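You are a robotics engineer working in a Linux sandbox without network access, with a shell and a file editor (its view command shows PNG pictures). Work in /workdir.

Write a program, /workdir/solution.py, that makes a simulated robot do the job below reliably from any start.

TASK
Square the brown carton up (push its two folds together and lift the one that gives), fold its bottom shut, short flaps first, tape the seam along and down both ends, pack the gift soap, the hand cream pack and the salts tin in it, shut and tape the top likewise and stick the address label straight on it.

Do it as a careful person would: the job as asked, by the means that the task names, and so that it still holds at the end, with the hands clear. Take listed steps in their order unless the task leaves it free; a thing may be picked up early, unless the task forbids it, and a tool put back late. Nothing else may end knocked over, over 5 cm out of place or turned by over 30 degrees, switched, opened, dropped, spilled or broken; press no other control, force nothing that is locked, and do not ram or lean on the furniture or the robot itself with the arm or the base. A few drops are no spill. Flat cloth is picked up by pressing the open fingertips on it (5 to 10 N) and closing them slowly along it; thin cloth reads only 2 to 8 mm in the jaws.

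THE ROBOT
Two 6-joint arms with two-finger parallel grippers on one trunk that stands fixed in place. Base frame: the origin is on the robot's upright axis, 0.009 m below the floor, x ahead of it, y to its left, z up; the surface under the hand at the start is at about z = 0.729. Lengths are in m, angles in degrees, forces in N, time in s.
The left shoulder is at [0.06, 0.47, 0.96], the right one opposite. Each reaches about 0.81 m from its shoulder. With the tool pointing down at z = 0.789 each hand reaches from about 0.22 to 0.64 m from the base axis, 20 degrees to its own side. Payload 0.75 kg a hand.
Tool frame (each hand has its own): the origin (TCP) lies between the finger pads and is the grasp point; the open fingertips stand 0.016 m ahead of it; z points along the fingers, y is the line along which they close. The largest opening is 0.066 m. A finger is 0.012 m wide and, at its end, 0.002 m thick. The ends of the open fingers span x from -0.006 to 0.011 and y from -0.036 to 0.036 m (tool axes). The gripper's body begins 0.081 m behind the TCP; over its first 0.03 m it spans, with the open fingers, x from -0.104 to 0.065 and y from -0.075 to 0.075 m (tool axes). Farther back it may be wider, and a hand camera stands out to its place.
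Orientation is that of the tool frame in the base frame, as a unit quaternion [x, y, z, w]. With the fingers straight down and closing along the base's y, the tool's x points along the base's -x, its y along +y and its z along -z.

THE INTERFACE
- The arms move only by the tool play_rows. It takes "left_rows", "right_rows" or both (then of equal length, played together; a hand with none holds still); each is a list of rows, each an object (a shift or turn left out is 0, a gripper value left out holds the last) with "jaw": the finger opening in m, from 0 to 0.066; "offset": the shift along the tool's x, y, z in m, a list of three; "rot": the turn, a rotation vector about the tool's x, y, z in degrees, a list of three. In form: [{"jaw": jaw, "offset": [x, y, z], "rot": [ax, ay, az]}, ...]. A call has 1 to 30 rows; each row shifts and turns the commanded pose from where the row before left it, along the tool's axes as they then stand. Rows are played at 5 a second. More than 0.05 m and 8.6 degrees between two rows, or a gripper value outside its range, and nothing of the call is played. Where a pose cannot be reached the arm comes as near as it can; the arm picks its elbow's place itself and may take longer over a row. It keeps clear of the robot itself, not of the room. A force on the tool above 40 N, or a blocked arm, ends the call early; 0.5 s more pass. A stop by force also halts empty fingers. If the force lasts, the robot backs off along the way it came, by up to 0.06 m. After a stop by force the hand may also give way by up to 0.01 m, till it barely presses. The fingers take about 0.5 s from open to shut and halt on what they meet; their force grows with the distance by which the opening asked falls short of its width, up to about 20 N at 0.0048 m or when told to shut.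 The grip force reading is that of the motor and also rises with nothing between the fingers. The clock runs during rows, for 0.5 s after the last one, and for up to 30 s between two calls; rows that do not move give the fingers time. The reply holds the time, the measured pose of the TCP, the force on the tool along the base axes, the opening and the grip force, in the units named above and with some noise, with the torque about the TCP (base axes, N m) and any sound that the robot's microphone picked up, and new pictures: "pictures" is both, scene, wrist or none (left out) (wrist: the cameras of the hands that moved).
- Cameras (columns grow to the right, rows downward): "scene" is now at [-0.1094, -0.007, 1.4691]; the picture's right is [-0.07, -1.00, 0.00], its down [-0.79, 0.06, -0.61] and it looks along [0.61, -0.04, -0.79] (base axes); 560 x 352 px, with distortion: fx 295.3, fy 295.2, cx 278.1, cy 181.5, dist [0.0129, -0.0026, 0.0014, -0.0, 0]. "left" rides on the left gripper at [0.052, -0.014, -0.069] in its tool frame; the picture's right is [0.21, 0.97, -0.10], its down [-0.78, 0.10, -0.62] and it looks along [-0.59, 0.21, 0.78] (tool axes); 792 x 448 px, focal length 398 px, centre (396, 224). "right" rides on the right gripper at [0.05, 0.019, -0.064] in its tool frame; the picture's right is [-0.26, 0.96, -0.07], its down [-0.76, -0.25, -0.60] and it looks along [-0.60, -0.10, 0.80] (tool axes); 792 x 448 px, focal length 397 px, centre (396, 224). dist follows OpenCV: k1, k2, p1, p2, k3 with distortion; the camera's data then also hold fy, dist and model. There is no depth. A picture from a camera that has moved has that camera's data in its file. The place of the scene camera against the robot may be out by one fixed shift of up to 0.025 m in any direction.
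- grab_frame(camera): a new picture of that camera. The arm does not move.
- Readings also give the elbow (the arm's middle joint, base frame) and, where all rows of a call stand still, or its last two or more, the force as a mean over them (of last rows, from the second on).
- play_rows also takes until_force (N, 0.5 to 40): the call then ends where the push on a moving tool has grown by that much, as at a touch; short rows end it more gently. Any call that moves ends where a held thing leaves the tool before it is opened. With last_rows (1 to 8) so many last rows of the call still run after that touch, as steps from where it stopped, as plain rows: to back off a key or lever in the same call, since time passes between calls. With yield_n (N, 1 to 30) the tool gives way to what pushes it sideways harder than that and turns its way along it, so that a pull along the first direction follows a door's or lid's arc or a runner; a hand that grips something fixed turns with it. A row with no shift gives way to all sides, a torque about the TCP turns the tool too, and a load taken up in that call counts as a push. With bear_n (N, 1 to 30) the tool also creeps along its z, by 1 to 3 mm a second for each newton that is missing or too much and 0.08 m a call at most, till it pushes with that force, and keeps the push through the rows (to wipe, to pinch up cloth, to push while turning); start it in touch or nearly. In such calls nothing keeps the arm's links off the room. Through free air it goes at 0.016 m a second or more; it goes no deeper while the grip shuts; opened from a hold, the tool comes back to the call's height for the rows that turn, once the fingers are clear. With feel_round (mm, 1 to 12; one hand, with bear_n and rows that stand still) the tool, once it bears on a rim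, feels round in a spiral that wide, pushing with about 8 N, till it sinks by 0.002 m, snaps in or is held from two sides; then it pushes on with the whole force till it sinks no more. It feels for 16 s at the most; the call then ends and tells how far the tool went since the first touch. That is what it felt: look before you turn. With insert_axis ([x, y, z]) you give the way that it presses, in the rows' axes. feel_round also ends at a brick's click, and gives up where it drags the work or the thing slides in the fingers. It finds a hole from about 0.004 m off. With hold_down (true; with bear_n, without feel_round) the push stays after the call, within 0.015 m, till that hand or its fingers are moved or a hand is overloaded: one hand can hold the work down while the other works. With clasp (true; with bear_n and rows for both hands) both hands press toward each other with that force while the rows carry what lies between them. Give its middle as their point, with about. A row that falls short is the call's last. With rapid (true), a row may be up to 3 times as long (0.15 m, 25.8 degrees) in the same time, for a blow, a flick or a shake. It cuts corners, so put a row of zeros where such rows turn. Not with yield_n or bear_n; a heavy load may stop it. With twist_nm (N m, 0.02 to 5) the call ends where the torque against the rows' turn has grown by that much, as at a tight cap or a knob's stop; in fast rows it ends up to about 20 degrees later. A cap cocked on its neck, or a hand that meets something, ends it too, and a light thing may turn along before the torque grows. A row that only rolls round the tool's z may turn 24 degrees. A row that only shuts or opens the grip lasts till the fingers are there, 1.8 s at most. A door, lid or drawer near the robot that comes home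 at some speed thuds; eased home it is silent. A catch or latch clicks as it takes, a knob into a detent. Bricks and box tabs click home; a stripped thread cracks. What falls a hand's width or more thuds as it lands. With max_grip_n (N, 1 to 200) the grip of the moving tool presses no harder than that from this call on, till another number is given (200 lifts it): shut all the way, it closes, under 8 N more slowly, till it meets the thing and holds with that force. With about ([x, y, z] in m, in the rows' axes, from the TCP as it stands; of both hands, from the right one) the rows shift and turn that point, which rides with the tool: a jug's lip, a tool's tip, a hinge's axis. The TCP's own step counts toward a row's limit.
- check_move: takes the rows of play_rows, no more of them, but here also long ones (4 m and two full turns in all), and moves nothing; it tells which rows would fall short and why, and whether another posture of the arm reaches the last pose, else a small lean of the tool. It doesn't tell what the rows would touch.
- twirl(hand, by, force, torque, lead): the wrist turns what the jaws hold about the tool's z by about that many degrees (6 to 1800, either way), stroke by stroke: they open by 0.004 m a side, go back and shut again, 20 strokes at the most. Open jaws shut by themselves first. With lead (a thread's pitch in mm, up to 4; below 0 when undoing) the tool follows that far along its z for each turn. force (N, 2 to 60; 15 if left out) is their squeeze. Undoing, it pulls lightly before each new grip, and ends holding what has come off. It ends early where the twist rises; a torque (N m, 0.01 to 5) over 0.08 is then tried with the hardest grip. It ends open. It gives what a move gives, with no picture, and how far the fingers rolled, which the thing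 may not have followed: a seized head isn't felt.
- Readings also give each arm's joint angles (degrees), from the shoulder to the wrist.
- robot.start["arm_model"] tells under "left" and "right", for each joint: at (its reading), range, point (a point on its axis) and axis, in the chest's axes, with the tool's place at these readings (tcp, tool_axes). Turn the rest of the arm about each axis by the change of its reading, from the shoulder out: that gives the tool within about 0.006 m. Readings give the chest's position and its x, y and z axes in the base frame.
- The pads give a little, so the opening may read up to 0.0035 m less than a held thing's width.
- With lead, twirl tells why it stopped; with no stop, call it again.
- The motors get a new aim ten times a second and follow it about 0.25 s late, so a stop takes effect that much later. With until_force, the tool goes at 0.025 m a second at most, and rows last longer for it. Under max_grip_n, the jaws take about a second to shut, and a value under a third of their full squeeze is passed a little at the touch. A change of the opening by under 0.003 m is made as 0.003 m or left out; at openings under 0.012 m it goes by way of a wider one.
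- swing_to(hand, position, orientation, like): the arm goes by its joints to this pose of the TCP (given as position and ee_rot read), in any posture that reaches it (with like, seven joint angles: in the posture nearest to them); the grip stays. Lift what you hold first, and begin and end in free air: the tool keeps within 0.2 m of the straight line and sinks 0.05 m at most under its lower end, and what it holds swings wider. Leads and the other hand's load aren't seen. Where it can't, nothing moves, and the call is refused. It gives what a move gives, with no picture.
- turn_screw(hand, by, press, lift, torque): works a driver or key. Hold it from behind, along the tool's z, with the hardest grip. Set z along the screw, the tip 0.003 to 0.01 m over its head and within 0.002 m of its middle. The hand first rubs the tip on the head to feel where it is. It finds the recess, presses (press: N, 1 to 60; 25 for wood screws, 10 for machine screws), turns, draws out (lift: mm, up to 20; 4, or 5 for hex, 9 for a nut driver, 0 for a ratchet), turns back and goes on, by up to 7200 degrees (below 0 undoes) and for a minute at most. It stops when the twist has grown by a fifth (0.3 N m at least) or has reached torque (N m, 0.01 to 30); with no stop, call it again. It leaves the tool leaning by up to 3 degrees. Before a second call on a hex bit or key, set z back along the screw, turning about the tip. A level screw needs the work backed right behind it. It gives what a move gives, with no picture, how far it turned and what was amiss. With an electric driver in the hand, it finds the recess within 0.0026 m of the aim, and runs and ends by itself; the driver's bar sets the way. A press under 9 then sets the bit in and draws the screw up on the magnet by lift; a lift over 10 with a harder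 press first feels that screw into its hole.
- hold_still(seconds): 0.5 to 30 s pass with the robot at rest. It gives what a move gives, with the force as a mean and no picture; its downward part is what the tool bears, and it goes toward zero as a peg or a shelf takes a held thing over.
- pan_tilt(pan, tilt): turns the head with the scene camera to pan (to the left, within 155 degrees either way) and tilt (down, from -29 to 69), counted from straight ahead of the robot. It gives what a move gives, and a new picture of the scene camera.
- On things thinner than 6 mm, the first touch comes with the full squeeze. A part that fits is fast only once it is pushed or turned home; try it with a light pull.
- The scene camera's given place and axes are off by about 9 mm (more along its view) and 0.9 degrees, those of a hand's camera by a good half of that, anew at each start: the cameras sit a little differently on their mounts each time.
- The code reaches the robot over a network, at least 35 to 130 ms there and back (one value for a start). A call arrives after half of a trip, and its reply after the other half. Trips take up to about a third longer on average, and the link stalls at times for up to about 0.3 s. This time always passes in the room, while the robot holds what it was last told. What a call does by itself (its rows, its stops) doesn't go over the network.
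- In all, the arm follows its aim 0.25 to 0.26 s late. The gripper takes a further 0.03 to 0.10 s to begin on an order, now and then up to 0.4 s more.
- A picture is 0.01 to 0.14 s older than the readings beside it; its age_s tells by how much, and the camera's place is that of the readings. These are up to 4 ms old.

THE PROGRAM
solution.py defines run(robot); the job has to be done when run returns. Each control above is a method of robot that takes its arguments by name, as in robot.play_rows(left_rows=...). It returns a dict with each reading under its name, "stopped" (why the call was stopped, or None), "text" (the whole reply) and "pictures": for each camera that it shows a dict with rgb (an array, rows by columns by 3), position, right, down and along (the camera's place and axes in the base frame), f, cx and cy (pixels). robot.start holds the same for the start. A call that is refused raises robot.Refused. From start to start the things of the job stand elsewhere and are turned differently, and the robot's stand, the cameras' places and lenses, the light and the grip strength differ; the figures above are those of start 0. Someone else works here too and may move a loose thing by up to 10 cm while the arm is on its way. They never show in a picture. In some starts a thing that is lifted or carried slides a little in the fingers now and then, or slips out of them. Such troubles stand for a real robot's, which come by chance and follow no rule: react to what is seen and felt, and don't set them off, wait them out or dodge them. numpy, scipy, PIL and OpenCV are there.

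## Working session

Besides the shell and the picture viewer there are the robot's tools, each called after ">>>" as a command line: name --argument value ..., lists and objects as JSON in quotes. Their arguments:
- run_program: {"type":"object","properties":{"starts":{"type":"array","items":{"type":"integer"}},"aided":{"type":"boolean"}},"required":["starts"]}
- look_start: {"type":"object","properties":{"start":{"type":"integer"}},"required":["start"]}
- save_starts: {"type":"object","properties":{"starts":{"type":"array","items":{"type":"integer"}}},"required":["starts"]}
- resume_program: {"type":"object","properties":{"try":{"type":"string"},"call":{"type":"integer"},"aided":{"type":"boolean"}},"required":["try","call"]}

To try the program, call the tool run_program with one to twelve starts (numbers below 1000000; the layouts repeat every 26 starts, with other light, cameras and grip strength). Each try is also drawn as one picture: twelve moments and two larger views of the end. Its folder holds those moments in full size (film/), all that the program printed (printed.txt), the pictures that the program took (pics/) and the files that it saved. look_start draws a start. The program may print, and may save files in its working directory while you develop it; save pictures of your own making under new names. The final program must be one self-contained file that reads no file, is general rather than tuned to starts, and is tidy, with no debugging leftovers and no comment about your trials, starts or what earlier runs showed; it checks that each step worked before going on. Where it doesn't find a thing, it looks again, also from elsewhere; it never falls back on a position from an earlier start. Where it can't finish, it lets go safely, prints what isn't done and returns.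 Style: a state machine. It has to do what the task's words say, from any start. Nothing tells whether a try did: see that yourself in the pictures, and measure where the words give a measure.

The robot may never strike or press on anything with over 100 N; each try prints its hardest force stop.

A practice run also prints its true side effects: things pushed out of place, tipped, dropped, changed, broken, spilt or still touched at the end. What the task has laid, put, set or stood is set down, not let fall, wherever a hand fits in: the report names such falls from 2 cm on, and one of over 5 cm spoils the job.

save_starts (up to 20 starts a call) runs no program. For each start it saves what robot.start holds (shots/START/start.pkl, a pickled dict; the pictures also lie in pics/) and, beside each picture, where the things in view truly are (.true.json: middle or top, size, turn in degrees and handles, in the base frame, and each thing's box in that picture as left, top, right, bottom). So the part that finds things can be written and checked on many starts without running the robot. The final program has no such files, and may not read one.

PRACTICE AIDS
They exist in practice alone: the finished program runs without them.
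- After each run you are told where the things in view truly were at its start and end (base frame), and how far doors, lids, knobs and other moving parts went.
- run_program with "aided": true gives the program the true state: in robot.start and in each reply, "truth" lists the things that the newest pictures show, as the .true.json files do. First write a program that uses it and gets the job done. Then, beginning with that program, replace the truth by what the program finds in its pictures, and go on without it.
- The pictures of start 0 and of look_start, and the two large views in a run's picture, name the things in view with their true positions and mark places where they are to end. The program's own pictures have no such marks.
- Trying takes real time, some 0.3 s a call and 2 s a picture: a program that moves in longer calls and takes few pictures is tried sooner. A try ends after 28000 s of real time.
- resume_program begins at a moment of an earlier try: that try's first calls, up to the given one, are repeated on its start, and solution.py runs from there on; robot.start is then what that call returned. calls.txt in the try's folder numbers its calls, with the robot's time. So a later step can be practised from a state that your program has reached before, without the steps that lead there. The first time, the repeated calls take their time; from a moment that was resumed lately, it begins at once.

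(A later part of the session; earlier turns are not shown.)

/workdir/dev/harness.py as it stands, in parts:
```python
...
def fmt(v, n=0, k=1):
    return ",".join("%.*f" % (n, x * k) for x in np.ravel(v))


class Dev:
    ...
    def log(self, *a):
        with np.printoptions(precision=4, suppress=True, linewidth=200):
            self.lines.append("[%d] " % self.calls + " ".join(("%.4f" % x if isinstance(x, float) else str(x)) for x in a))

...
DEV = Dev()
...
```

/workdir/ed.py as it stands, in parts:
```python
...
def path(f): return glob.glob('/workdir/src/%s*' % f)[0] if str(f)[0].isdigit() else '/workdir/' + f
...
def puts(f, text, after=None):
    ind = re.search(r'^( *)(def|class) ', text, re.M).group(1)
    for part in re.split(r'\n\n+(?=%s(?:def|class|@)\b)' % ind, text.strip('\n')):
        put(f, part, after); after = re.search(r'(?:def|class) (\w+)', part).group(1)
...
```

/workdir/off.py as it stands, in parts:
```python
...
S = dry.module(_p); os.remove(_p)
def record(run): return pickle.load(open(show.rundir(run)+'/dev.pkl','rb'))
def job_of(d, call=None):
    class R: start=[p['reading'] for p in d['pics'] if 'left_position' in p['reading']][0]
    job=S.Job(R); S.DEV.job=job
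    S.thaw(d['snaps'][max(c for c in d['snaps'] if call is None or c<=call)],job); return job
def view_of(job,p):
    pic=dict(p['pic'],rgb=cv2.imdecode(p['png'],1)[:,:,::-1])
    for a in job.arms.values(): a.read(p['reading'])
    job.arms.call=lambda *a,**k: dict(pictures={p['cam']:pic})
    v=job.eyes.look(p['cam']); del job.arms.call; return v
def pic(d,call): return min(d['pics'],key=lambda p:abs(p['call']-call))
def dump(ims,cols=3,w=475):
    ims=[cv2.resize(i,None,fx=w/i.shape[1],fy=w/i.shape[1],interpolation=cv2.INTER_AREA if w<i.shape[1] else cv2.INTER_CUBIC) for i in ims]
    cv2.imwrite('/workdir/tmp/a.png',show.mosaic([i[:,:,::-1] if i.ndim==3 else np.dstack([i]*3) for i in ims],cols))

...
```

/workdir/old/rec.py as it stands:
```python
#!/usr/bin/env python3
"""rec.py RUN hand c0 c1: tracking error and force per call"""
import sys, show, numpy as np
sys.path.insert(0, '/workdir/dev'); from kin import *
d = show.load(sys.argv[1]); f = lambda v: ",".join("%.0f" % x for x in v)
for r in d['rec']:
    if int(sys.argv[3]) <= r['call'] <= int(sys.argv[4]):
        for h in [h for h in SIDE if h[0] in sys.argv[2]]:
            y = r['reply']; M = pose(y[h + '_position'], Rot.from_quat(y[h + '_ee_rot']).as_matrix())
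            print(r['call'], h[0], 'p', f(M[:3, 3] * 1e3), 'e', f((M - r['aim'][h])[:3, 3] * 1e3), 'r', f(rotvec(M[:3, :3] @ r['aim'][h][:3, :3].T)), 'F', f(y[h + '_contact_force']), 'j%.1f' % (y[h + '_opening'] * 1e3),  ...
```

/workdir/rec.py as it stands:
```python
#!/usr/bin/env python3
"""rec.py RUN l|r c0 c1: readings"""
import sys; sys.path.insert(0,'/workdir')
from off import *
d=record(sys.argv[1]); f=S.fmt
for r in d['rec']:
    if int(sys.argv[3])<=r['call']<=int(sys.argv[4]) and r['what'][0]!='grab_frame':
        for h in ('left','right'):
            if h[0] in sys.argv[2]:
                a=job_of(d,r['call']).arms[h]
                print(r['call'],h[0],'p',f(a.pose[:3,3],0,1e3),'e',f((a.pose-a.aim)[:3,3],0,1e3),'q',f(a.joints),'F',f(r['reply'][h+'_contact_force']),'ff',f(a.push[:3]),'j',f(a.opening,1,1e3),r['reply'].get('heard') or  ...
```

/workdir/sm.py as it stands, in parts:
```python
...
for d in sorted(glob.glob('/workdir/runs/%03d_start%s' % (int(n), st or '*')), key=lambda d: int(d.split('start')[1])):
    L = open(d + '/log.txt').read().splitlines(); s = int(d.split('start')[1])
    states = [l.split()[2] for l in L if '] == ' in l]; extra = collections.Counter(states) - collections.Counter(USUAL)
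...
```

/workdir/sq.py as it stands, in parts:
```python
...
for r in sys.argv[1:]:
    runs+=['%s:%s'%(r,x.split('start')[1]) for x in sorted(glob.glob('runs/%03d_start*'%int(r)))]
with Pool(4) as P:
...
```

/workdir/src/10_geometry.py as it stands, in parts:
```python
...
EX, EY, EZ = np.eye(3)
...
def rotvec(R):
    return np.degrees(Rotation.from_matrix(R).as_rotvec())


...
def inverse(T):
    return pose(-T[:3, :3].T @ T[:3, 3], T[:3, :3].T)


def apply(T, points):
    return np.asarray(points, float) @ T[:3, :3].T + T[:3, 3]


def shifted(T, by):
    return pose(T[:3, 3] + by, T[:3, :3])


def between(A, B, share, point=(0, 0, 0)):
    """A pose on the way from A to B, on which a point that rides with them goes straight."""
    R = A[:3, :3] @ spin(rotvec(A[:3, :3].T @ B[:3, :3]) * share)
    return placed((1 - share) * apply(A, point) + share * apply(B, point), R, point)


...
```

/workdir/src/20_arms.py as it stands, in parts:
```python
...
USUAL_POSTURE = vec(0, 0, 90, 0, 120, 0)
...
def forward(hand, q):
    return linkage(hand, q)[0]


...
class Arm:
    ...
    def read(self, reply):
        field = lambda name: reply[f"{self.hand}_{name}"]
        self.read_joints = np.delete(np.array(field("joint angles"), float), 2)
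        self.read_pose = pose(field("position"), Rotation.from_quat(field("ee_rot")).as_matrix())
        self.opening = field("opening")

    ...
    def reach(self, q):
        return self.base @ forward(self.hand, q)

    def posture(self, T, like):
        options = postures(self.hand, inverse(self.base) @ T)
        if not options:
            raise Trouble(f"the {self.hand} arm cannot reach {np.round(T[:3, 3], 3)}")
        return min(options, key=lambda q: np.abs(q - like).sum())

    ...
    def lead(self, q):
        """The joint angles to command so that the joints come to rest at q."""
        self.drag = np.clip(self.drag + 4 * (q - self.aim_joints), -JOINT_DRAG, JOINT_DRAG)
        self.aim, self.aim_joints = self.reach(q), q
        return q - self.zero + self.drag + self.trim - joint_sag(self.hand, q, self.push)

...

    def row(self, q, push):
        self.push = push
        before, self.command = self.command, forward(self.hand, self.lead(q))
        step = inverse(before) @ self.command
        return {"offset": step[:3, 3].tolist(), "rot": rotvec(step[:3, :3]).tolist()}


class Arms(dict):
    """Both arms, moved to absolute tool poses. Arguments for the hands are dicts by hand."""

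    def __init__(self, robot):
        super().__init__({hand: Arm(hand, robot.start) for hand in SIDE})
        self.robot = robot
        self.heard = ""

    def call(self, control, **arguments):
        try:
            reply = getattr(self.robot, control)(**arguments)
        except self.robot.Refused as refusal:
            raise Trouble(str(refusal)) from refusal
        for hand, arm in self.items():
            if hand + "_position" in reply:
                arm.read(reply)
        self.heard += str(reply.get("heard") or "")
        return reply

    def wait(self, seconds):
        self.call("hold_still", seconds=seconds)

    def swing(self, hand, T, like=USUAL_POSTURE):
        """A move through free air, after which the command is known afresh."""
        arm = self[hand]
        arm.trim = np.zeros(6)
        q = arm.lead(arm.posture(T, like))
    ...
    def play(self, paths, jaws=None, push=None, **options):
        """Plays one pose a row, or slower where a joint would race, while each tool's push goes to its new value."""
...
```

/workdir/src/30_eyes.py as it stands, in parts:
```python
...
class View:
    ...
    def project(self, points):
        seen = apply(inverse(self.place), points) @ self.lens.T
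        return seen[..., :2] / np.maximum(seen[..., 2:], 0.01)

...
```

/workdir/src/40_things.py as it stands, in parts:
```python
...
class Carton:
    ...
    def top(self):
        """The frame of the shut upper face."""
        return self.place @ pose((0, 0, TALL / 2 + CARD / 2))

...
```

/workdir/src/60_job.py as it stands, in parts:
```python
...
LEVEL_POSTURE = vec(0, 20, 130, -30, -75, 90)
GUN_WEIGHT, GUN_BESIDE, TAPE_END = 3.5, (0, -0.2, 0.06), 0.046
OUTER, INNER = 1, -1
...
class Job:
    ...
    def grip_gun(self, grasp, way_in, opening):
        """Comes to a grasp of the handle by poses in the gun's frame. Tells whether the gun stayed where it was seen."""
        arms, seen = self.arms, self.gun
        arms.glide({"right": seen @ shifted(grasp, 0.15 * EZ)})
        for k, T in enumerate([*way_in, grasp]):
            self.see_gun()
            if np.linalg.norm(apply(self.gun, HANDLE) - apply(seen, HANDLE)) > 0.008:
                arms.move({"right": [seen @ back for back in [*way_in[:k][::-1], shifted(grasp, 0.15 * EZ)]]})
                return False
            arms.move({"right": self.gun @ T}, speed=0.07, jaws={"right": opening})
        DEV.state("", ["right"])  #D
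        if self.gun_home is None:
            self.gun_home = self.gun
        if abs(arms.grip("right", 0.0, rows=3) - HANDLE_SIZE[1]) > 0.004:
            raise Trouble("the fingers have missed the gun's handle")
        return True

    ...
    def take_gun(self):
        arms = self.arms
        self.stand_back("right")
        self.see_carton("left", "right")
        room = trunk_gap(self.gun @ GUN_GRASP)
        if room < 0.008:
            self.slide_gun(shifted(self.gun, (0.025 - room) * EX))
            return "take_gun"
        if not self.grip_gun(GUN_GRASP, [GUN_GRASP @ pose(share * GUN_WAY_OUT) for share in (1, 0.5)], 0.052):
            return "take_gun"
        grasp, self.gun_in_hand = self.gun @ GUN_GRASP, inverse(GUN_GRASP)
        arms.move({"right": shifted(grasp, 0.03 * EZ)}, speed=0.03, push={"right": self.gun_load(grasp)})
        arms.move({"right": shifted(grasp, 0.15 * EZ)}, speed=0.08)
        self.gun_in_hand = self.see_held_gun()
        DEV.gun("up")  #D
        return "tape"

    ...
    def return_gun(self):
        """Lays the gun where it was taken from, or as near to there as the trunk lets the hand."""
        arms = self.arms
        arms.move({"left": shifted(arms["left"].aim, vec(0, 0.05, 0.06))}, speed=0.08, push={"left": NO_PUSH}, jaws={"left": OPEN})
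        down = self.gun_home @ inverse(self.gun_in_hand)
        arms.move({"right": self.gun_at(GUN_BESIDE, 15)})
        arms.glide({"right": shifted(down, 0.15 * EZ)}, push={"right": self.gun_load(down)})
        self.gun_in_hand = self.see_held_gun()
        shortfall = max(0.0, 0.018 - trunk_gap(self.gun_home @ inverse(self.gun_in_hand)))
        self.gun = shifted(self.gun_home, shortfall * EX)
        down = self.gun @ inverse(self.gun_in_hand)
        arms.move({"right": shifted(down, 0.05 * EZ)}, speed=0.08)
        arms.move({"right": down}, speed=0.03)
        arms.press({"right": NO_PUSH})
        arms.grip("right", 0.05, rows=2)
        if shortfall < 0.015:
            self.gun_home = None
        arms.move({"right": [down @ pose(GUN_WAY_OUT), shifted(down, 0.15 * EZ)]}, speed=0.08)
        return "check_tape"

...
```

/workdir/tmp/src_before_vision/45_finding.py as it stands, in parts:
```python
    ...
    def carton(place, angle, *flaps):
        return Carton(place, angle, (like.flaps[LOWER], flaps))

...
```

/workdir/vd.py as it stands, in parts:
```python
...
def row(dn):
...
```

```bash
cd /workdir && ./py - <<'E'
from ed import *
puts(20,'''    def row(self, q, push):
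        self.push = push
        step = inverse(self.command) @ forward(self.hand, self.lead(q))
        step = between(np.eye(4), step, 1 / max(1, np.linalg.norm(step[:3, 3]) / 0.049, np.linalg.norm(rotvec(step[:3, :3])) / 8.5))
        self.command = self.command @ step
        return {"offset": step[:3, 3].tolist(), "rot": rotvec(step[:3, :3]).tolist()}

    def swing(self, hand, T, like=USUAL_POSTURE):
        """A move through free air, after which the command is known afresh."""
        arm = copy.copy(self[hand])
        arm.trim = np.zeros(6)
        q = arm.lead(arm.posture(T, like))
        arm.command = forward(hand, q)
        arm.read(self.call("swing_to", hand=hand, position=arm.command[:3, 3].tolist(), like=np.insert(q, 2, 0).tolist(),
                           orientation=Rotation.from_matrix(arm.command[:3, :3]).as_quat().tolist()))
        self[hand] = arm

    def glide(self, goals, like=None, pace=5.0, **options):
        """Goes to a pose by the joints, in the posture nearest to like. It swings through a straight wrist, where rows may stray."""
        ends = {hand: self[hand].posture(T, (like or {}).get(hand, USUAL_POSTURE)) for hand, T in goals.items()}
        for hand, end in ends.items():
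            self[hand].trim = np.zeros(6)
            if np.abs(np.linspace(self[hand].aim_joints[4], end[4])).min() < 12:
                with contextlib.suppress(Trouble):
                    self.swing(hand, goals[hand], end)
        count = max(math.ceil(np.linalg.norm(q - self[hand].aim_joints) / pace) for hand, q in ends.items()) + 1
        self.play({hand: [self[hand].reach(q) for q in np.linspace(self[hand].aim_joints, end, count + 1)[1:]]
                   for hand, end in ends.items()}, **options)
        for hand, end in ends.items():
            if np.abs(self[hand].joints - end).max() > 1.8:
                DEV.log("RESYNC", hand, fmt(self[hand].joints - end, 1))  #D
                self.swing(hand, goals[hand], end)
''')
s=open('src/60_job.py').read()
for a in ('grasp, 0.15 * EZ)})\n        for k','shifted(grasp, 0.15 * EZ)]]','shifted(grasp, 0.15 * EZ)}, speed','shifted(down, 0.15 * EZ)'):
    assert a in s; s=s.replace(a,a.replace('0.15 * EZ','GUN_HOVER'))
s=s.replace('GUN_WEIGHT, GUN_BESIDE, TAPE_END = 3.5, ','GUN_WEIGHT, GUN_HOVER, GUN_BESIDE, TAPE_END = 3.5, 0.23 * EZ, ')
open('src/60_job.py','w').write(s)
E
head -32 src/10_geometry.py; ./py vd.py 81:58 81:20 | head; ./df bare_length; ./lg 81:58 200 '==|STOP|TROUB|bare|heard' | cut -c1-110 | sed -n '10,60p' | tr '\n' ';'
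```

```text
"""Makes up a gift parcel: squares, closes and tapes a carton, packs it, shuts it and labels it."""
import collections
import contextlib
import functools
import itertools
import math

import cv2
import numpy as np
from scipy import ndimage, optimize, sparse, spatial
from scipy.sparse.csgraph import connected_components
from scipy.spatial.transform import Rotation

# ---------------------------------------------------------------- geometry

EX, EY, EZ = np.eye(3)


class Trouble(Exception):
    """A step cannot go on as it is."""


def vec(*values):
    return np.array(values, float)


def unit(v):
    return np.asarray(v, float) / np.linalg.norm(v)


def sin(degrees):
    return math.sin(math.radians(degrees))
def bare_length(views, carton):
    """How much of the seam, and of the end walls just below it, shows no tape."""
    top, bare = carton.top(), 0.0
    places = [top @ pose(x * EX) for x in np.linspace(-0.1, 0.1, 21)]
    places += [top @ pose((end * (LONG / 2 + CARD), 0, -depth), turn(EY, 90 * end)) for end in (-1, 1) for depth in (0.011, 0.021, 0.031)]
    for place in places:
        contrasts = []
        for view, side in itertools.product(views, (-1, 1)):
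            points = apply(place, np.outer(np.r_[-6:7:3, 42:55:3], side * 0.001 * EY))
            if unit((view.place - place)[:3, 3]) @ place[:3, 2] > 0.2 and view.shows(points).all():
                columns, rows = view.project(points).astype(int).T
                red, _, blue = np.log(view.rgb[rows, columns].T + 10.0)
                contrasts.append(abs(np.median((red - blue)[:5]) - np.median((red - blue)[5:])))
        bare += 0.01 * (max(contrasts, default=1.0) < 0.36)
        DEV.keep.setdefault("tape", []).append(max(contrasts, default=-0.1))  #D
    return bare
216 == hold_shut t=334;222 == take_gun t=345;230 == take_gun t=357;244 == take_gun t=374;261 STOPPED stopped in row 6 (right hand): the held thing left the tool; the commanded pose is now the measure;261 TROUBLE take_gun:1494 move:340 play:325 Trouble('stopped in row 6 (right hand): the held thing left the to;264 == take_gun t=399;272 == take_gun t=410;286 == take_gun t=428;306 == tape t=448;405 heard snap;406 == return_gun t=521;416 == check_tape t=541;425 bare 0.0300;432 == take_gun t=573;451 == tape t=594;564 STOPPED stopped in row 3 (right hand): the held thing left the tool; the commanded pose is now the measure;564 TROUBLE tape:1529 roll:1472 move:340 play:325 Trouble('stopped in row 3 (right hand): the held thing left ;567 == take_gun t=707;574 TROUBLE take_gun:1490 grip_gun:1444 see_gun:1130 Trouble('the tape gun is not to be seen');577 == take_gun t=726;584 TROUBLE take_gun:1490 grip_gun:1444 see_gun:1130 Trouble('the tape gun is not to be seen');587 == take_gun t=743;594 TROUBLE take_gun:1490 grip_gun:1444 see_gun:1130 Trouble('the tape gun is not to be seen');
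```

View /workdir/tmp/a.png

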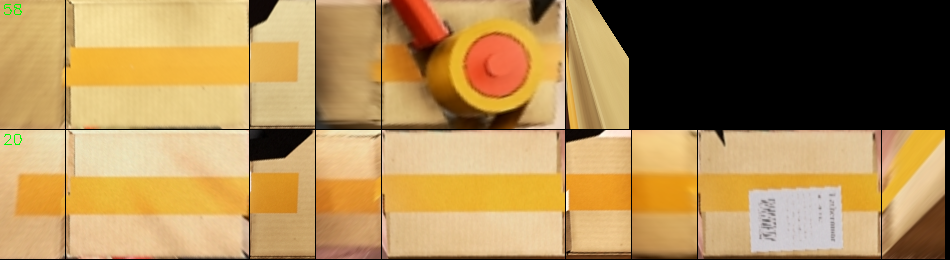

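```bash
cd /workdir && sed -i 's/^import contextlib$/import contextlib\nimport copy/' src/10_geometry.py; ./lg 81:58 150 'roller' | awk '$1<310 || ($1>355 && $1<410) || $1>520' | sed 's/roller/R/; s/miss/m/'; echo; ./lg 81:20 150 'roller|bare' | awk '$1>655 && $1<740' | sed 's/roller/R/; s/miss/m/'
```

```text
306 up R 309,-202,-23 slip 0,1,3 -2,10,-0 err 1,1,-3 0.65 j22.0 
356 -5,12,7 f-0,-7 m 2,-2,-2 R -9,-6,15 slip 4,0,-0 -2,9,-0 err 1,7,-1 0.60 j22.0 r
365 -35,12,25 f-0,-7 m 0,-2,0 R -42,-3,15 slip 3,0,-0 -2,9,-0 err -1,0,-1 0.64 j22.0 rr
368 -60,12,45 f-0,-7 m -6,-4,0 R -56,-4,14 slip 3,1,-0 -2,9,1 err -2,1,-1 0.59 j22.1 r
371 -85,12,52 f-0,-7 m -4,-6,0 R -76,-4,15 slip 4,1,-1 -2,9,4 err -9,2,-5 0.66 j22.7 r
374 -102,12,57 f-0,-7 m -4,-7,0 R -97,-2,14 slip 3,0,-1 -2,9,3 err 3,4,1 0.61 j22.7 r
377 -136,14,57 f0,0 m 2,-6,0 R -142,1,12 slip 4,2,-2 -2,9,-2 err 2,2,0 0.60 j22.0 
380 -131,-10,57 f0,0 m 1,-1,1 R -135,1,-14 slip 4,2,-2 -2,9,-2 err 2,2,-0 0.63 j22.0 
383 -131,-10,57 f0,0 m -0,0,-1 R -132,2,-13 slip 4,1,-2 -2,10,-2 err 1,1,-0 0.60 j22.0 
386 -126,-8,57 f4,0 m -0,2,-4 R -118,-2,-9 slip 5,2,-2 -2,9,-3 err 2,1,-0 0.62 j22.1 
389 -126,-12,57 f7,0 m -0,1,-5 R -101,-1,-7 slip 5,2,-2 -2,10,-3 err 2,-0,0 0.62 j22.3 
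392 -126,-26,57 f7,0 m -0,-0,-2 R -101,-0,-14 slip 5,1,-2 -2,10,-4 err 2,0,0 0.62 j22.3 
395 -126,-38,57 f7,0 m -0,-0,7 R -101,-1,-33 slip 4,2,-2 -2,10,-3 err 1,1,-1 0.68 j22.3 
398 -126,-46,57 f7,0 m -0,-0,9 R -100,-3,-46 slip 5,1,-2 -2,9,-3 err 3,5,0 0.67 j22.3 
401 -126,-42,45 f6,0 m -0,1,9 R -100,-3,-48 slip 4,1,-1 -2,10,-3 err 1,0,-2 0.64 j22.3 
404 -146,-42,38 f0,0 m -0,-1,4 R -148,-4,-53 slip 4,1,-1 -2,9,-3 err 2,1,-1 0.63 j22.3 
521 102,12,7 f-0,-7 m 0,0,4 R 93,-6,-10 slip -2,0,-32 -0,0,-1 err 5,2,9 0.44 j21.8 
524 75,12,7 f-0,-7 m -2,-3,4 R 72,-7,-20 slip -3,0,-31 -0,0,-1 err -2,-14,-17 0.44 j21.8 
527 35,12,7 f-0,-7 m -6,-18,4 R 34,11,-21 slip -4,0,-31 -0,1,-1 err -2,18,-19 0.41 j21.8 
530 -5,12,7 f-0,-7 m -8,2,4 R 3,-11,-17 slip -4,0,-31 -0,0,-1 err 6,11,3 0.41 j21.8 
539 -35,12,25 f-0,-7 m 2,2,0 R 3,-11,-8 slip -4,-2,-33 -0,2,9 err -17,-19,-15 0.43 j23.0 
542 -60,12,45 f-0,-7 m 17,-19,0 R -126,-75,4 slip 14,-0,-36 7,-35,-2 err 52,87,-26 0.47 j22.9 
545 -85,12,52 f-0,-7 m 7,-10,0 R -133,-80,1 slip 14,-0,-37 7,-34,-0 err 49,107,-18 0.41 j22.3 
548 -102,12,57 f-0,-7 m 7,9,0 R -147,-93,-5 slip 13,0,-37 6,-31,-0 err 8,56,-15 0.41 j22.3 
551 -136,14,57 f0,0 m -19,-16,0 R -134,-49,12 slip 10,0,-39 5,-26,-2 err 29,82,-14 0.39 j22.3 
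554 -131,-10,57 f0,0 m -5,-6,1 R -133,-66,13 slip 13,0,-38 6,-30,3 err -9,91,-31 0.39 j22.1 
557 -131,-10,57 f0,0 m 0,2,12 R -151,-92,-3 slip 16,-0,-36 7,-36,3 err 13,95,-19 0.39 j22.0 
560 -131,-10,57 f0,0 m 3,2,10 R -157,-94,-4 slip 16,1,-37 7,-37,2 err 65,58,-3 0.38 j21.8 
563 -126,-8,57 f4,0 m 3,1,8 R -139,-92,-2 slip 16,1,-37 7,-36,1 err 34,112,-18 0.39 j22.0 

658 35,12,7 f-0,-7 m 0,-3,-7 R 35,-1,15 slip 1,0,2 -2,10,0 err -1,0,0 0.70 j21.8 r
661 -5,12,7 f-0,-7 m -0,-3,-7 R -5,-2,15 slip 1,-0,2 -2,10,-0 err 1,2,-0 0.69 j21.8 r
670 -35,12,25 f-0,-7 m 0,-2,0 R -30,-1,15 slip 1,-0,3 -2,10,1 err -2,1,-1 0.67 j21.8 rr
673 -60,12,45 f-0,-7 m 3,-3,0 R -56,-2,13 slip 1,-1,3 -2,10,3 err 1,1,1 0.65 j22.4 r
676 -85,12,52 f-0,-7 m 6,-3,0 R -85,-3,14 slip 2,-1,3 -2,10,4 err -1,2,-0 0.67 j22.4 r
679 -102,12,57 f-0,-7 m 5,-4,0 R -102,-3,13 slip 1,-1,3 -2,10,4 err -2,3,-1 0.66 j22.4 r
682 -136,14,57 f0,0 m 3,-3,0 R -140,2,13 slip 2,0,2 -2,11,-1 err 2,4,1 0.68 j21.8 
685 -131,-10,57 f0,0 m 1,-1,1 R -132,-1,-10 slip 3,-1,3 -2,10,-1 err -2,3,-1 0.67 j21.8 
688 -126,-8,57 f4,0 m 1,2,3 R -127,-3,-14 slip 2,1,3 -2,10,-4 err 2,3,0 0.70 j22.4 
691 -126,-12,57 f7,0 m 1,2,-1 R -126,-4,-20 slip 3,1,3 -2,10,-6 err -0,3,-1 0.68 j23.2 r
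694 -126,-26,57 f7,0 m 1,2,-7 R -127,-4,-22 slip 3,1,3 -2,10,-7 err -0,2,-0 0.68 j23.2 
697 -126,-38,57 f7,0 m 1,0,-4 R -127,-3,-36 slip 3,1,3 -2,10,-7 err 2,4,1 0.72 j23.2 
700 -126,-46,57 f7,0 m 1,1,-2 R -127,-3,-47 slip 3,1,3 -2,10,-7 err 1,1,1 0.73 j23.2 r
703 -126,-42,45 f6,0 m 1,0,-2 R -126,-2,-48 slip 3,1,2 -2,10,-6 err 1,2,-1 0.68 j23.2 snaprsnaprsnap
706 -146,-42,38 f0,0 m 1,0,-7 R -157,-2,-46 slip 3,0,3 -2,11,-7 err 0,-1,-0 0.71 j23.2 
727 bare 0.0300
```

```bash
cd /workdir && ./lg 81:58 150 . | awk '$1>430 && $1<520' | sed 's/roller/R/; s/miss/m/' | head -24; ./py mos.py 81:20/722,723,726 81:58/447,450,454
```

```text
432 left on 420,-31,850 y-20 t0 a92 FLNR 90,89,91,89
432  l p 352,1,930 e 6.0,-2.0,9.8 r -1,-1,0 F 0,-2,4 j54.5
432  r p 321,-306,1056 e 0.4,-1.2,2.0 r 0,-0,0 F 10,4,3 j66.1
432 == take_gun t=573
436 seen 420,-28,852 y-19 t0 a92 FLNR 90,90,90,90 err -1,0,-2 0,-0,1 0.50
439 found  tape gun 5,2,-3 0 0.86 
442 found  tape gun 4,-0,-2 2 0.83 
445 found  tape gun 3,-0,-1 2 0.85 
446  r p 431,-302,756 e -0.7,-0.8,-0.4 r 0,-0,-0 F -7,-2,7 j52.0
451 up R 252,-213,-92 slip -13,1,-22 -5,25,1 err 30,4,94 0.42 j21.8 snap
451 == tape t=594
458 136,-30,8 f0,0 m 0,0,0 R 126,40,-11 slip -3,0,-31 -0,1,-1 err -11,-19,10 0.41 j21.8 
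461 132,-38,8 f0,0 m 4,-3,-6 R 139,19,-50 slip -3,1,-31 -0,1,-1 err 6,-1,8 0.46 j21.8 
464 132,-38,8 f0,0 m 1,-1,-6 R 126,0,-37 slip -2,1,-30 -0,1,-1 err 11,-36,-20 0.47 j21.8 
467 132,-38,8 f0,0 m 1,-2,-0 R 123,32,-22 slip -3,1,-31 -0,0,-1 err -16,-22,7 0.43 j21.8 
470 132,-38,8 f0,0 m 2,-2,-6 R 147,23,-46 slip -3,-0,-31 -0,1,-1 err 4,9,7 0.45 j21.8 
473 132,-38,8 f0,0 m 1,-2,-8 R 128,-11,-32 slip -4,0,-31 -0,0,-1 err 1,-26,-10 0.43 j21.8 
476 126,-38,8 f-4,0 m 2,-2,-0 R 93,35,-31 slip -3,0,-31 -0,1,-1 err 7,-57,-3 0.43 j21.8 
479 126,-40,8 f-6,0 m 2,-17,2 R 71,56,-25 slip -3,0,-31 -0,1,-1 err 8,-24,9 0.45 j21.8 
482 126,-46,8 f-6,0 m 2,5,19 R 72,34,-59 slip -3,-0,-31 -0,1,-1 err -16,24,13 0.43 j21.8 
485 126,-46,8 f-6,0 m 2,30,19 R 75,10,-57 slip -4,-0,-30 -0,1,-1 err 4,-24,-15 0.39 j21.8 
488 126,-46,8 f-6,0 m 2,19,0 R 76,18,-31 slip -3,-0,-31 -0,0,-1 err -19,-39,-7 0.46 j21.8 
491 126,-46,8 f-6,0 m 2,4,6 R 74,34,-35 slip -3,0,-31 -0,1,-1 err 8,-51,-2 0.45 j21.8 
494 126,-46,8 f-6,0 m 2,-8,12 R 73,46,-42 slip -3,1,-31 -0,1,-1 err -14,26,-9 0.41 j21.8 
```

View /workdir/tmp/a.png

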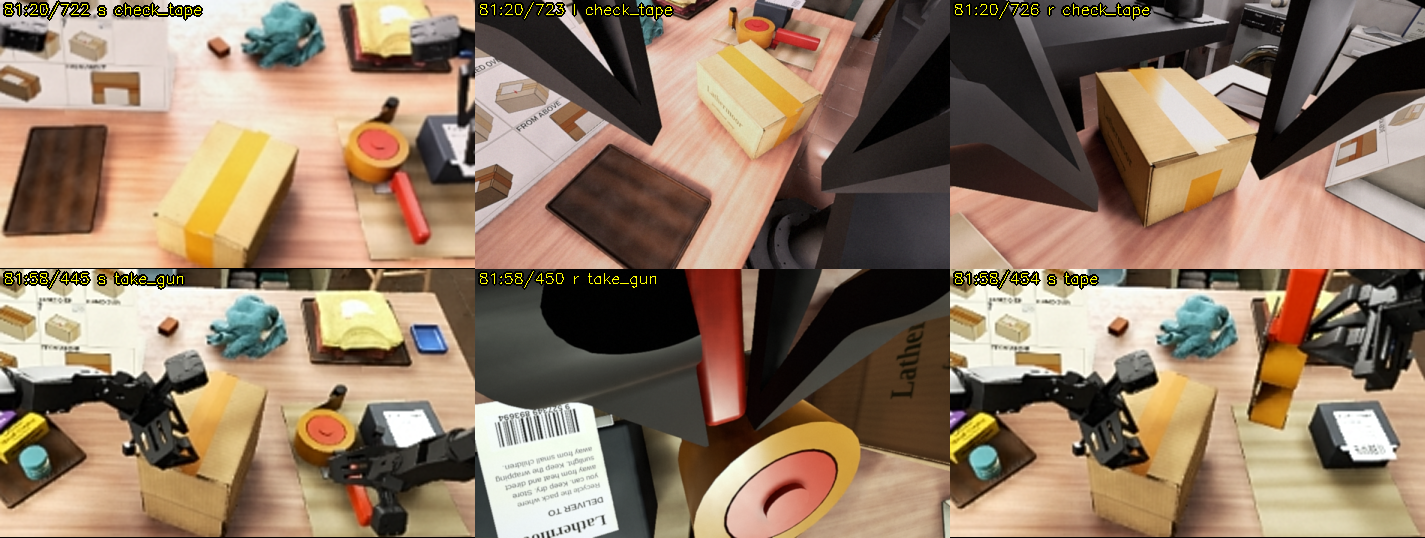

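```bash
cd /workdir && ./lg 81:20 150 'roller' | awk '$1>615 && $1<657' | sed 's/roller/R/; s/miss/m/; s/slip.*err/err/' | head -16; cat > tw.py <<'E'
import sys,glob,re; sys.path.insert(0,'/workdir')
from off import *
f=S.fmt
for r in sys.argv[1:]:
  for run in sorted(glob.glob('runs/%03d_start*'%int(r))):
    L=open(run+'/log.txt').read().split('== tape')[1:]
    for k,T in enumerate(L):
        T=T.split('== ')[0]; o=[]
        for key in ('126,-40,8','126,-46,8','126,-18,8','126,-8,8','130,20,8','102,12,7','-126,-8,57','-126,-12,57','-126,-46,57'):
            m=re.findall(r'\] '+key+r' f.*? roller (\S+),(\S+),(\S+) .* j(\S+) ?(\S*)',T)
            o.append('%s,%s/%s'%(m[-1][0],m[-1][2],m[-1][3][1:]) if m else '-')
        print(run[5:].replace('_start',':'),' '.join(o),'|',[m for m in re.findall(r'\] (\S+) f.*snap',T)])
E
./py tw.py 77 79 81 | head -50
```

```text
619 136,-30,8 f0,0 m 0,0,0 R 134,-1,-29 err 1,3,-0 0.70 j21.8 
622 132,-38,8 f0,0 m -0,1,1 R 129,-4,-43 err 2,4,-1 0.69 j21.8 
625 132,-38,8 f0,0 m -1,1,-3 R 129,-3,-37 err 0,2,-0 0.70 j21.8 
628 126,-38,8 f-4,0 m -2,1,-3 R 123,-0,-43 err 1,0,-0 0.68 j22.0 
631 126,-40,8 f-6,0 m -2,1,-6 R 127,-1,-43 err -2,1,0 0.65 j22.6 
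634 126,-46,8 f-6,0 m -2,1,-8 R 126,2,-47 err -3,-1,0 0.64 j22.6 r
637 126,-30,8 f-6,2 m -2,2,-9 R 125,2,-28 err -1,-1,0 0.67 j22.8 
640 126,-18,8 f-6,2 m -2,2,-8 R 126,-0,-18 err 1,3,-0 0.70 j22.8 
643 126,-8,8 f-6,2 m -2,4,-8 R 125,1,-5 err -1,1,-0 0.71 j22.8 
646 130,20,8 f0,0 m -2,6,-7 R 133,-7,19 err -0,1,-1 0.72 j21.8 
649 102,20,8 f0,0 m -1,2,-7 R 102,-3,19 err 0,1,-0 0.76 j21.8 
652 102,12,7 f-0,-7 m -1,1,-7 R 102,-6,15 err -1,1,1 0.74 j21.8 snapr
655 75,12,7 f-0,-7 m -2,-2,-7 R 78,-0,15 err 0,0,0 0.77 j21.8 r
077:0 126,-41/2.9 125,-45/2.9 126,-17/2.9 125,-7/2.9 128,26/1.7 100,14/1.7 -130,-18/2.3 -129,-19/3.6 -127,-43/3.6 | ['-126,-42,45']
077:0 125,-38/2.9 125,-45/2.9 125,-18/2.9 123,-1/2.9 126,13/2.0 100,15/2.0 -128,-15/2.0 -129,-24/3.2 -128,-45/3.2 | ['126,-46,8', '126,-46,8', '-126,-42,45']
077:11 124,-39/2.1 125,-43/2.1 124,-17/2.1 125,-8/2.1 131,27/2.0 102,13/2.0 -128,-14/2.0 -127,-15/2.1 -127,-45/2.3 | []
077:11 126,-41/2.1 125,-46/2.5 123,-20/2.7 123,-9/2.7 126,15/2.0 96,15/2.0 -128,-14/2.0 -128,-15/2.3 -128,-46/2.7 | ['-126,-42,45']
077:4 123,-39/2.4 127,-45/2.6 125,-16/2.6 124,-7/2.6 129,28/1.8 98,14/1.9 -129,-13/1.9 -128,-13/2.3 -129,-45/2.4 | ['-146,-42,38']
077:4 126,-42/2.3 125,-46/2.4 124,-19/2.6 126,-8/2.6 127,17/1.9 94,15/1.8 -128,-18/1.9 -127,-18/2.2 -127,-48/2.4 | ['-126,-42,45']
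079:31 128,-40/2.5 127,-48/2.5 125,-18/2.8 124,-10/2.8 127,18/1.9 100,14/1.9 -128,-13/2.2 -128,-18/3.1 -128,-46/3.4 | ['-126,-42,45']
079:31 125,-41/2.5 126,-48/2.8 125,-18/2.8 124,-6/2.8 129,15/1.9 96,14/1.9 -128,-14/1.9 -127,-15/2.2 -128,-45/2.5 | ['-126,-42,45']
079:35 126,-40/2.2 126,-44/2.2 125,-18/2.2 124,-9/2.2 131,25/1.8 99,14/1.8 -127,-13/1.8 -127,-14/2.2 -127,-46/2.2 | ['-126,-42,45']
079:35 124,-44/2.2 124,-48/2.2 125,-18/2.6 124,-8/2.6 127,16/1.8 98,15/1.8 -127,-12/1.8 -129,-16/2.2 -127,-44/2.2 | ['-126,-42,45']
079:38 126,-40/2.3 124,-46/2.5 125,-15/2.7 124,-8/2.7 128,28/1.8 100,14/1.8 -128,-16/2.1 -128,-16/2.3 -127,-48/3.1 | ['-126,-42,45']
079:38 125,-41/2.5 124,-45/2.5 125,-18/2.7 124,-8/2.7 130,21/1.8 94,15/1.8 -128,-13/2.1 -128,-19/3.1 -127,-46/3.1 | ['-126,-42,45']
079:41 128,-39/2.1 125,-46/2.2 127,-18/2.2 125,-7/2.2 133,24/1.8 105,15/1.8 -126,-12/2.1 -127,-15/2.7 -127,-43/2.7 | ['-126,-42,45']
079:41 125,-37/1.9 127,-47/2.1 127,-17/2.1 124,-8/2.2 133,18/1.8 100,16/1.8 -126,-14/2.1 -127,-17/2.6 -126,-44/2.9 | ['-126,-42,45']
079:42 127,-42/2.0 125,-46/2.2 125,-21/2.4 125,-10/2.4 132,19/1.8 100,14/1.8 -128,-9/1.9 -128,-12/2.4 -128,-46/2.7 | ['-126,-42,45']
079:46 126,-44/2.0 127,-44/2.0 124,-18/2.2 126,-9/2.2 132,18/1.9 103,14/1.9 -129,-16/1.9 -128,-18/2.4 -126,-45/2.6 | ['-126,-42,45']
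079:46 124,-46/2.0 126,-46/2.2 125,-18/2.2 126,-8/2.2 130,17/1.9 100,15/1.9 -128,-18/1.9 -127,-17/2.2 -127,-46/2.4 | ['-126,-42,45', '-146,-42,38']
079:49 126,-42/2.3 127,-47/2.5 125,-17/2.7 125,-8/2.7 130,26/1.8 101,14/1.8 -128,-14/2.1 -126,-16/2.7 -127,-46/2.9 | ['-126,-42,45']
079:50 124,-40/2.2 125,-44/2.2 122,-16/2.2 123,-7/2.2 129,18/1.9 98,13/1.9 -130,-12/1.9 -130,-14/2.5 -131,-49/2.5 | []
079:50 124,-41/2.2 123,-42/2.5 122,-19/2.5 123,-8/2.8 123,18/1.9 96,14/1.9 -129,-16/1.9 -128,-17/1.9 -128,-47/2.2 | ['-126,-42,45', '-146,-42,38']
081:15 126,-38/2.1 125,-43/2.3 124,-16/2.5 124,-6/2.5 132,24/1.8 99,16/1.8 -128,-13/2.1 -127,-18/3.1 -127,-42/3.1 | ['-126,-42,45']
081:20 127,-40/2.6 126,-47/3.2 126,-20/3.2 125,-6/3.2 131,21/2.0 102,15/1.8 -127,-17/2.4 -128,-18/3.6 -128,-47/3.6 | ['-126,-42,45']
081:20 127,-43/2.6 126,-47/2.6 126,-18/2.8 125,-5/2.8 133,19/1.8 102,15/1.8 -127,-14/2.4 -126,-20/3.2 -127,-47/3.2 | ['102,12,7', '-126,-42,45']
081:20 125,-39/2.6 125,-46/2.8 124,-18/2.8 124,-11/2.8 130,19/1.8 101,15/1.8 -127,-15/2.2 -127,-24/3.6 -127,-44/3.6 | ['-126,-42,45']
081:53 126,-38/2.0 125,-43/2.2 125,-15/2.4 125,-6/2.4 125,24/1.8 101,15/1.8 -128,-13/1.8 -127,-13/2.0 -126,-45/2.0 | []
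081:53 127,-36/2.2 126,-45/2.2 126,-16/2.4 125,-7/2.4 129,18/1.8 97,14/1.8 -128,-16/2.0 -127,-17/2.2 -127,-46/2.2 | ['-126,-42,45']
081:54 124,-42/2.4 123,-47/2.4 126,-19/2.6 124,-9/2.6 130,27/2.1 100,13/1.8 -128,-12/2.1 -128,-17/2.6 -127,-46/3.1 | ['-126,-42,45']
081:54 126,-48/2.4 126,-48/2.4 125,-17/2.9 126,-10/2.9 128,15/1.8 100,14/1.8 -127,-20/2.1 -128,-22/3.1 -127,-46/3.4 | ['-126,-42,45']
081:55 127,-35/2.7 126,-45/3.0 125,-21/3.0 124,-5/3.0 131,19/1.8 101,14/1.8 -127,-17/2.3 -128,-25/3.5 -128,-45/3.5 | ['-126,-42,45']
081:55 125,-40/2.5 123,-47/2.8 123,-20/2.8 124,-8/2.8 130,17/1.8 98,14/1.8 -128,-15/2.1 -127,-24/3.4 -125,-45/3.2 | ['-126,-42,45']
081:58 126,-39/3.0 125,-46/3.0 124,-7/3.0 125,-9/3.0 126,24/2.0 97,15/2.0 -118,-9/2.1 -101,-7/2.3 -100,-46/2.3 | []
081:58 71,-25/1.8 73,-42/1.8 75,3/1.8 74,15/1.8 122,25/1.8 93,-10/1.8 -139,-2/2.0 - - | []
081:59 125,-40/2.0 125,-44/2.0 124,-16/2.0 124,-6/2.0 131,23/2.0 99,14/2.0 -130,-11/2.0 -129,-13/2.0 -130,-45/2.3 | ['-126,-42,45']
081:59 124,-46/2.0 124,-46/2.0 123,-16/2.0 123,-6/2.0 135,17/2.0 96,15/2.0 -128,-14/2.0 -127,-15/2.0 -127,-44/2.3 | ['-126,-42,45', '-146,-42,38']
081:60 123,-40/1.9 125,-45/2.1 124,-18/2.1 125,-7/2.1 130,24/1.8 100,15/1.8 -128,-17/2.1 -129,-18/2.6 -127,-45/2.7 | ['-126,-42,45']
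081:60 -4,61/2.1 -4,61/2.2 -4,61/2.6 -4,61/2.6 -4,61/1.8 102,26/1.8 9,12/2.1 10,12/2.4 10,12/2.6 | ['-126,-42,45']
081:62 125,-41/2.6 127,-47/2.6 126,-17/3.0 126,-8/3.0 126,27/1.8 100,14/1.8 -127,-15/2.2 -128,-22/3.4 -127,-44/3.4 | ['-126,-42,45']
081:62 -1,58/3.0 -1,58/3.4 125,-20/3.4 124,-8/3.4 127,19/1.8 100,14/1.8 -127,-14/2.6 -128,-22/3.8 -129,-46/3.8 | ['-126,-42,45']
081:65 126,-36/1.8 126,-50/2.0 126,-19/2.0 124,-10/2.0 138,22/1.7 95,15/1.7 -127,-10/1.8 -127,-13/2.3 -127,-47/2.3 | ['-126,-42,45']
081:65 -4,61/2.3 -4,61/2.4 -4,61/2.5 -4,61/2.5 -4,61/1.8 100,15/1.8 -128,-17/1.8 -128,-20/2.4 -127,-48/2.5 | ['-126,-42,45']
```

```bash
cd /workdir && cat > tw2.py <<'E'
import sys,glob,re,collections
C=collections.Counter()
for r in sys.argv[1:]:
  for run in sorted(glob.glob('runs/%03d_start*'%int(r))):
    for T in open(run+'/log.txt').read().split('== tape')[1:]:
        T=T.split('== ')[0]; o=[]
        for key in ('126,-38,8','126,-40,8','126,-46,8','126,-30,8','126,-18,8','126,-8,8','130,20,8','102,20,8','102,12,7','75,12,7','-102,12,57','-136,14,57','-131,-10,57','-126,-8,57','-126,-12,57','-126,-26,57','-126,-38,57','-126,-46,57'):
            m=re.findall(r'\] '+key+r' f.* j\S+ ?(\S*)',T); o.append(''.join(m).replace('snap','S')[:2] or '.')
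        C[' '.join(o[:6])+' | '+' '.join(o[6:10])+' || '+' '.join(o[10:13])+' | '+' '.join(o[13:])]+=1
for k,v in C.most_common(16): print(v,k)
E
./py tw2.py 77 79 81; ./py - <<'E'
from off import *
d=record('81:20'); job=job_of(d,727); ims=[]
for c in (726,):
    p=pic(d,c); v=view_of(job,p); top=job.carton.top()
    P=v.project(S.apply(top,[[0.11,0,-0.02]]))[0]
    ims.append(cv2.getRectSubPix(v.rgb,(240,136),tuple(P)))
for c in (641,644,647,650,651):
    p=pic(d,c); ims.append(cv2.imdecode(p['png'],1)[:,:,::-1])
dump(ims)
E
```

```text
7 . r . r . r | . . r r || r . . | . r r . r
3 . r . r r . | . . r r || r . . | . r r . r
2 r . . r . r | . . r r || r . . | r r . . r
2 . r . r . r | . . r r || r . . | r r . . r
1 . r . r . . | . . r r || r . . | . r . . r
1 . r rS r . r | . . r r || r . . | r r . . r
1 . r . . r r | . . r r || r . . | r . r . r
1 r . . r . . | . . r r || r . . | . r r . r
1 . r . r . r | . . . r || r . . | . r r . r
1 r . . r . r | r . . r || r . . | . r r . r
1 . r . r r . | . . r r || r . . | r . r . r
1 . r . r . r | . . r r || r . . | r r . r .
1 . r . r . r | . . r r || r . . | r . r . r
1 r . . r . r | . . r r || r . . | . r r . r
1 . . . r . r | . . r r || r . . | r r . . r
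1 . . r . r . | r . r r || r . . | . r . . r
```

View /workdir/tmp/a.png

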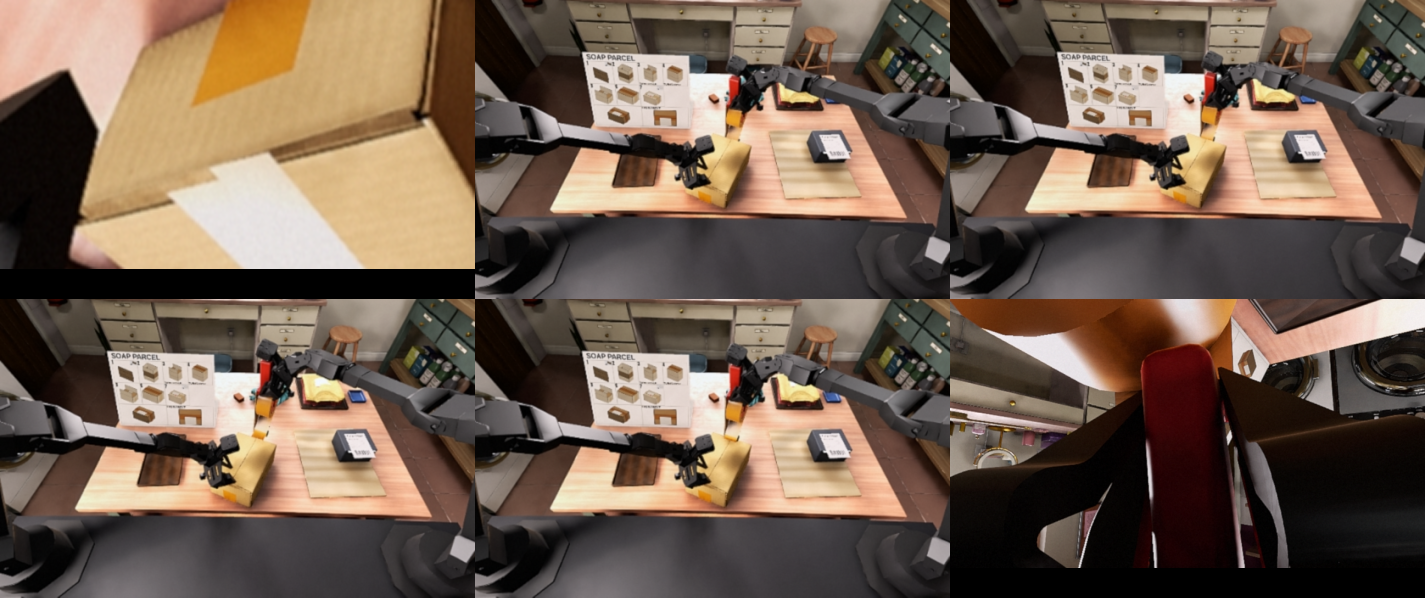

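```bash
cd /workdir && ./rec.py 81:58 l 358 398 | cut -c1-110 | head -16; ./lg 81:58 150 'aside|seen' | awk '$1>280 && $1<425' | head -5; ./py mos.py 81:58/361,383,389,362
```

```text
358 l p 405,55,963 e 7,-3,24 q 34,30,80,56,68,-103 F -13,7,-1 ff 0,0,0 j 54.5  
359 l p 407,54,945 e 9,-4,26 q 34,31,81,57,66,-105 F 4,-1,5 ff 0,0,0 j 54.5  
360 l p 406,59,924 e 8,1,4 q 34,33,82,55,66,-105 F -6,3,6 ff 0,0,-14 j 54.5  
363 l p 406,59,923 e 8,1,4 q 34,33,82,55,66,-105 F -6,4,6 ff 0,0,-14 j 54.5 rip, rip 
366 l p 406,59,923 e 8,1,4 q 34,33,82,55,66,-105 F -5,2,6 ff 0,0,-14 j 54.5 rip 
369 l p 406,59,923 e 8,1,4 q 34,33,82,55,66,-105 F -6,3,6 ff 0,0,-14 j 54.5 rip 
372 l p 406,59,923 e 8,1,4 q 34,33,82,55,66,-105 F -6,3,7 ff 0,0,-14 j 54.5 rip 
375 l p 406,59,923 e 8,1,4 q 34,33,82,55,66,-105 F -6,3,8 ff 0,0,-14 j 54.5  
378 l p 406,59,923 e 8,1,4 q 34,33,82,55,66,-105 F -5,3,7 ff 0,0,-14 j 54.5  
381 l p 406,59,923 e 8,1,4 q 34,33,82,55,66,-105 F -6,3,6 ff 0,0,-14 j 54.5  
384 l p 406,59,923 e 8,1,4 q 34,33,82,55,66,-105 F -5,3,6 ff 0,0,-14 j 54.5  
387 l p 406,59,923 e 8,1,4 q 34,33,82,55,66,-105 F -5,3,7 ff 0,0,-14 j 54.5  
390 l p 406,59,923 e 8,1,4 q 34,33,82,55,66,-105 F -6,3,6 ff 0,0,-14 j 54.5  
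393 l p 406,59,923 e 8,1,4 q 34,33,82,55,66,-105 F -5,2,7 ff 0,0,-14 j 54.5  
396 l p 406,59,923 e 8,1,4 q 34,33,82,55,66,-105 F -5,4,7 ff 0,0,-14 j 54.5  
290 seen 397,-17,852 y-24 t0 a93 FLNR 90,90,90,90 err 0,1,-2 0,0,1 0.68
361 aside 395,-20,850 y-25 t0 a92 FLNR 90,89,91,89
420 seen 420,-28,852 y-20 t0 a92 FLNR 90,90,90,90 err -1,0,-2 -1,-1,1 0.58
```

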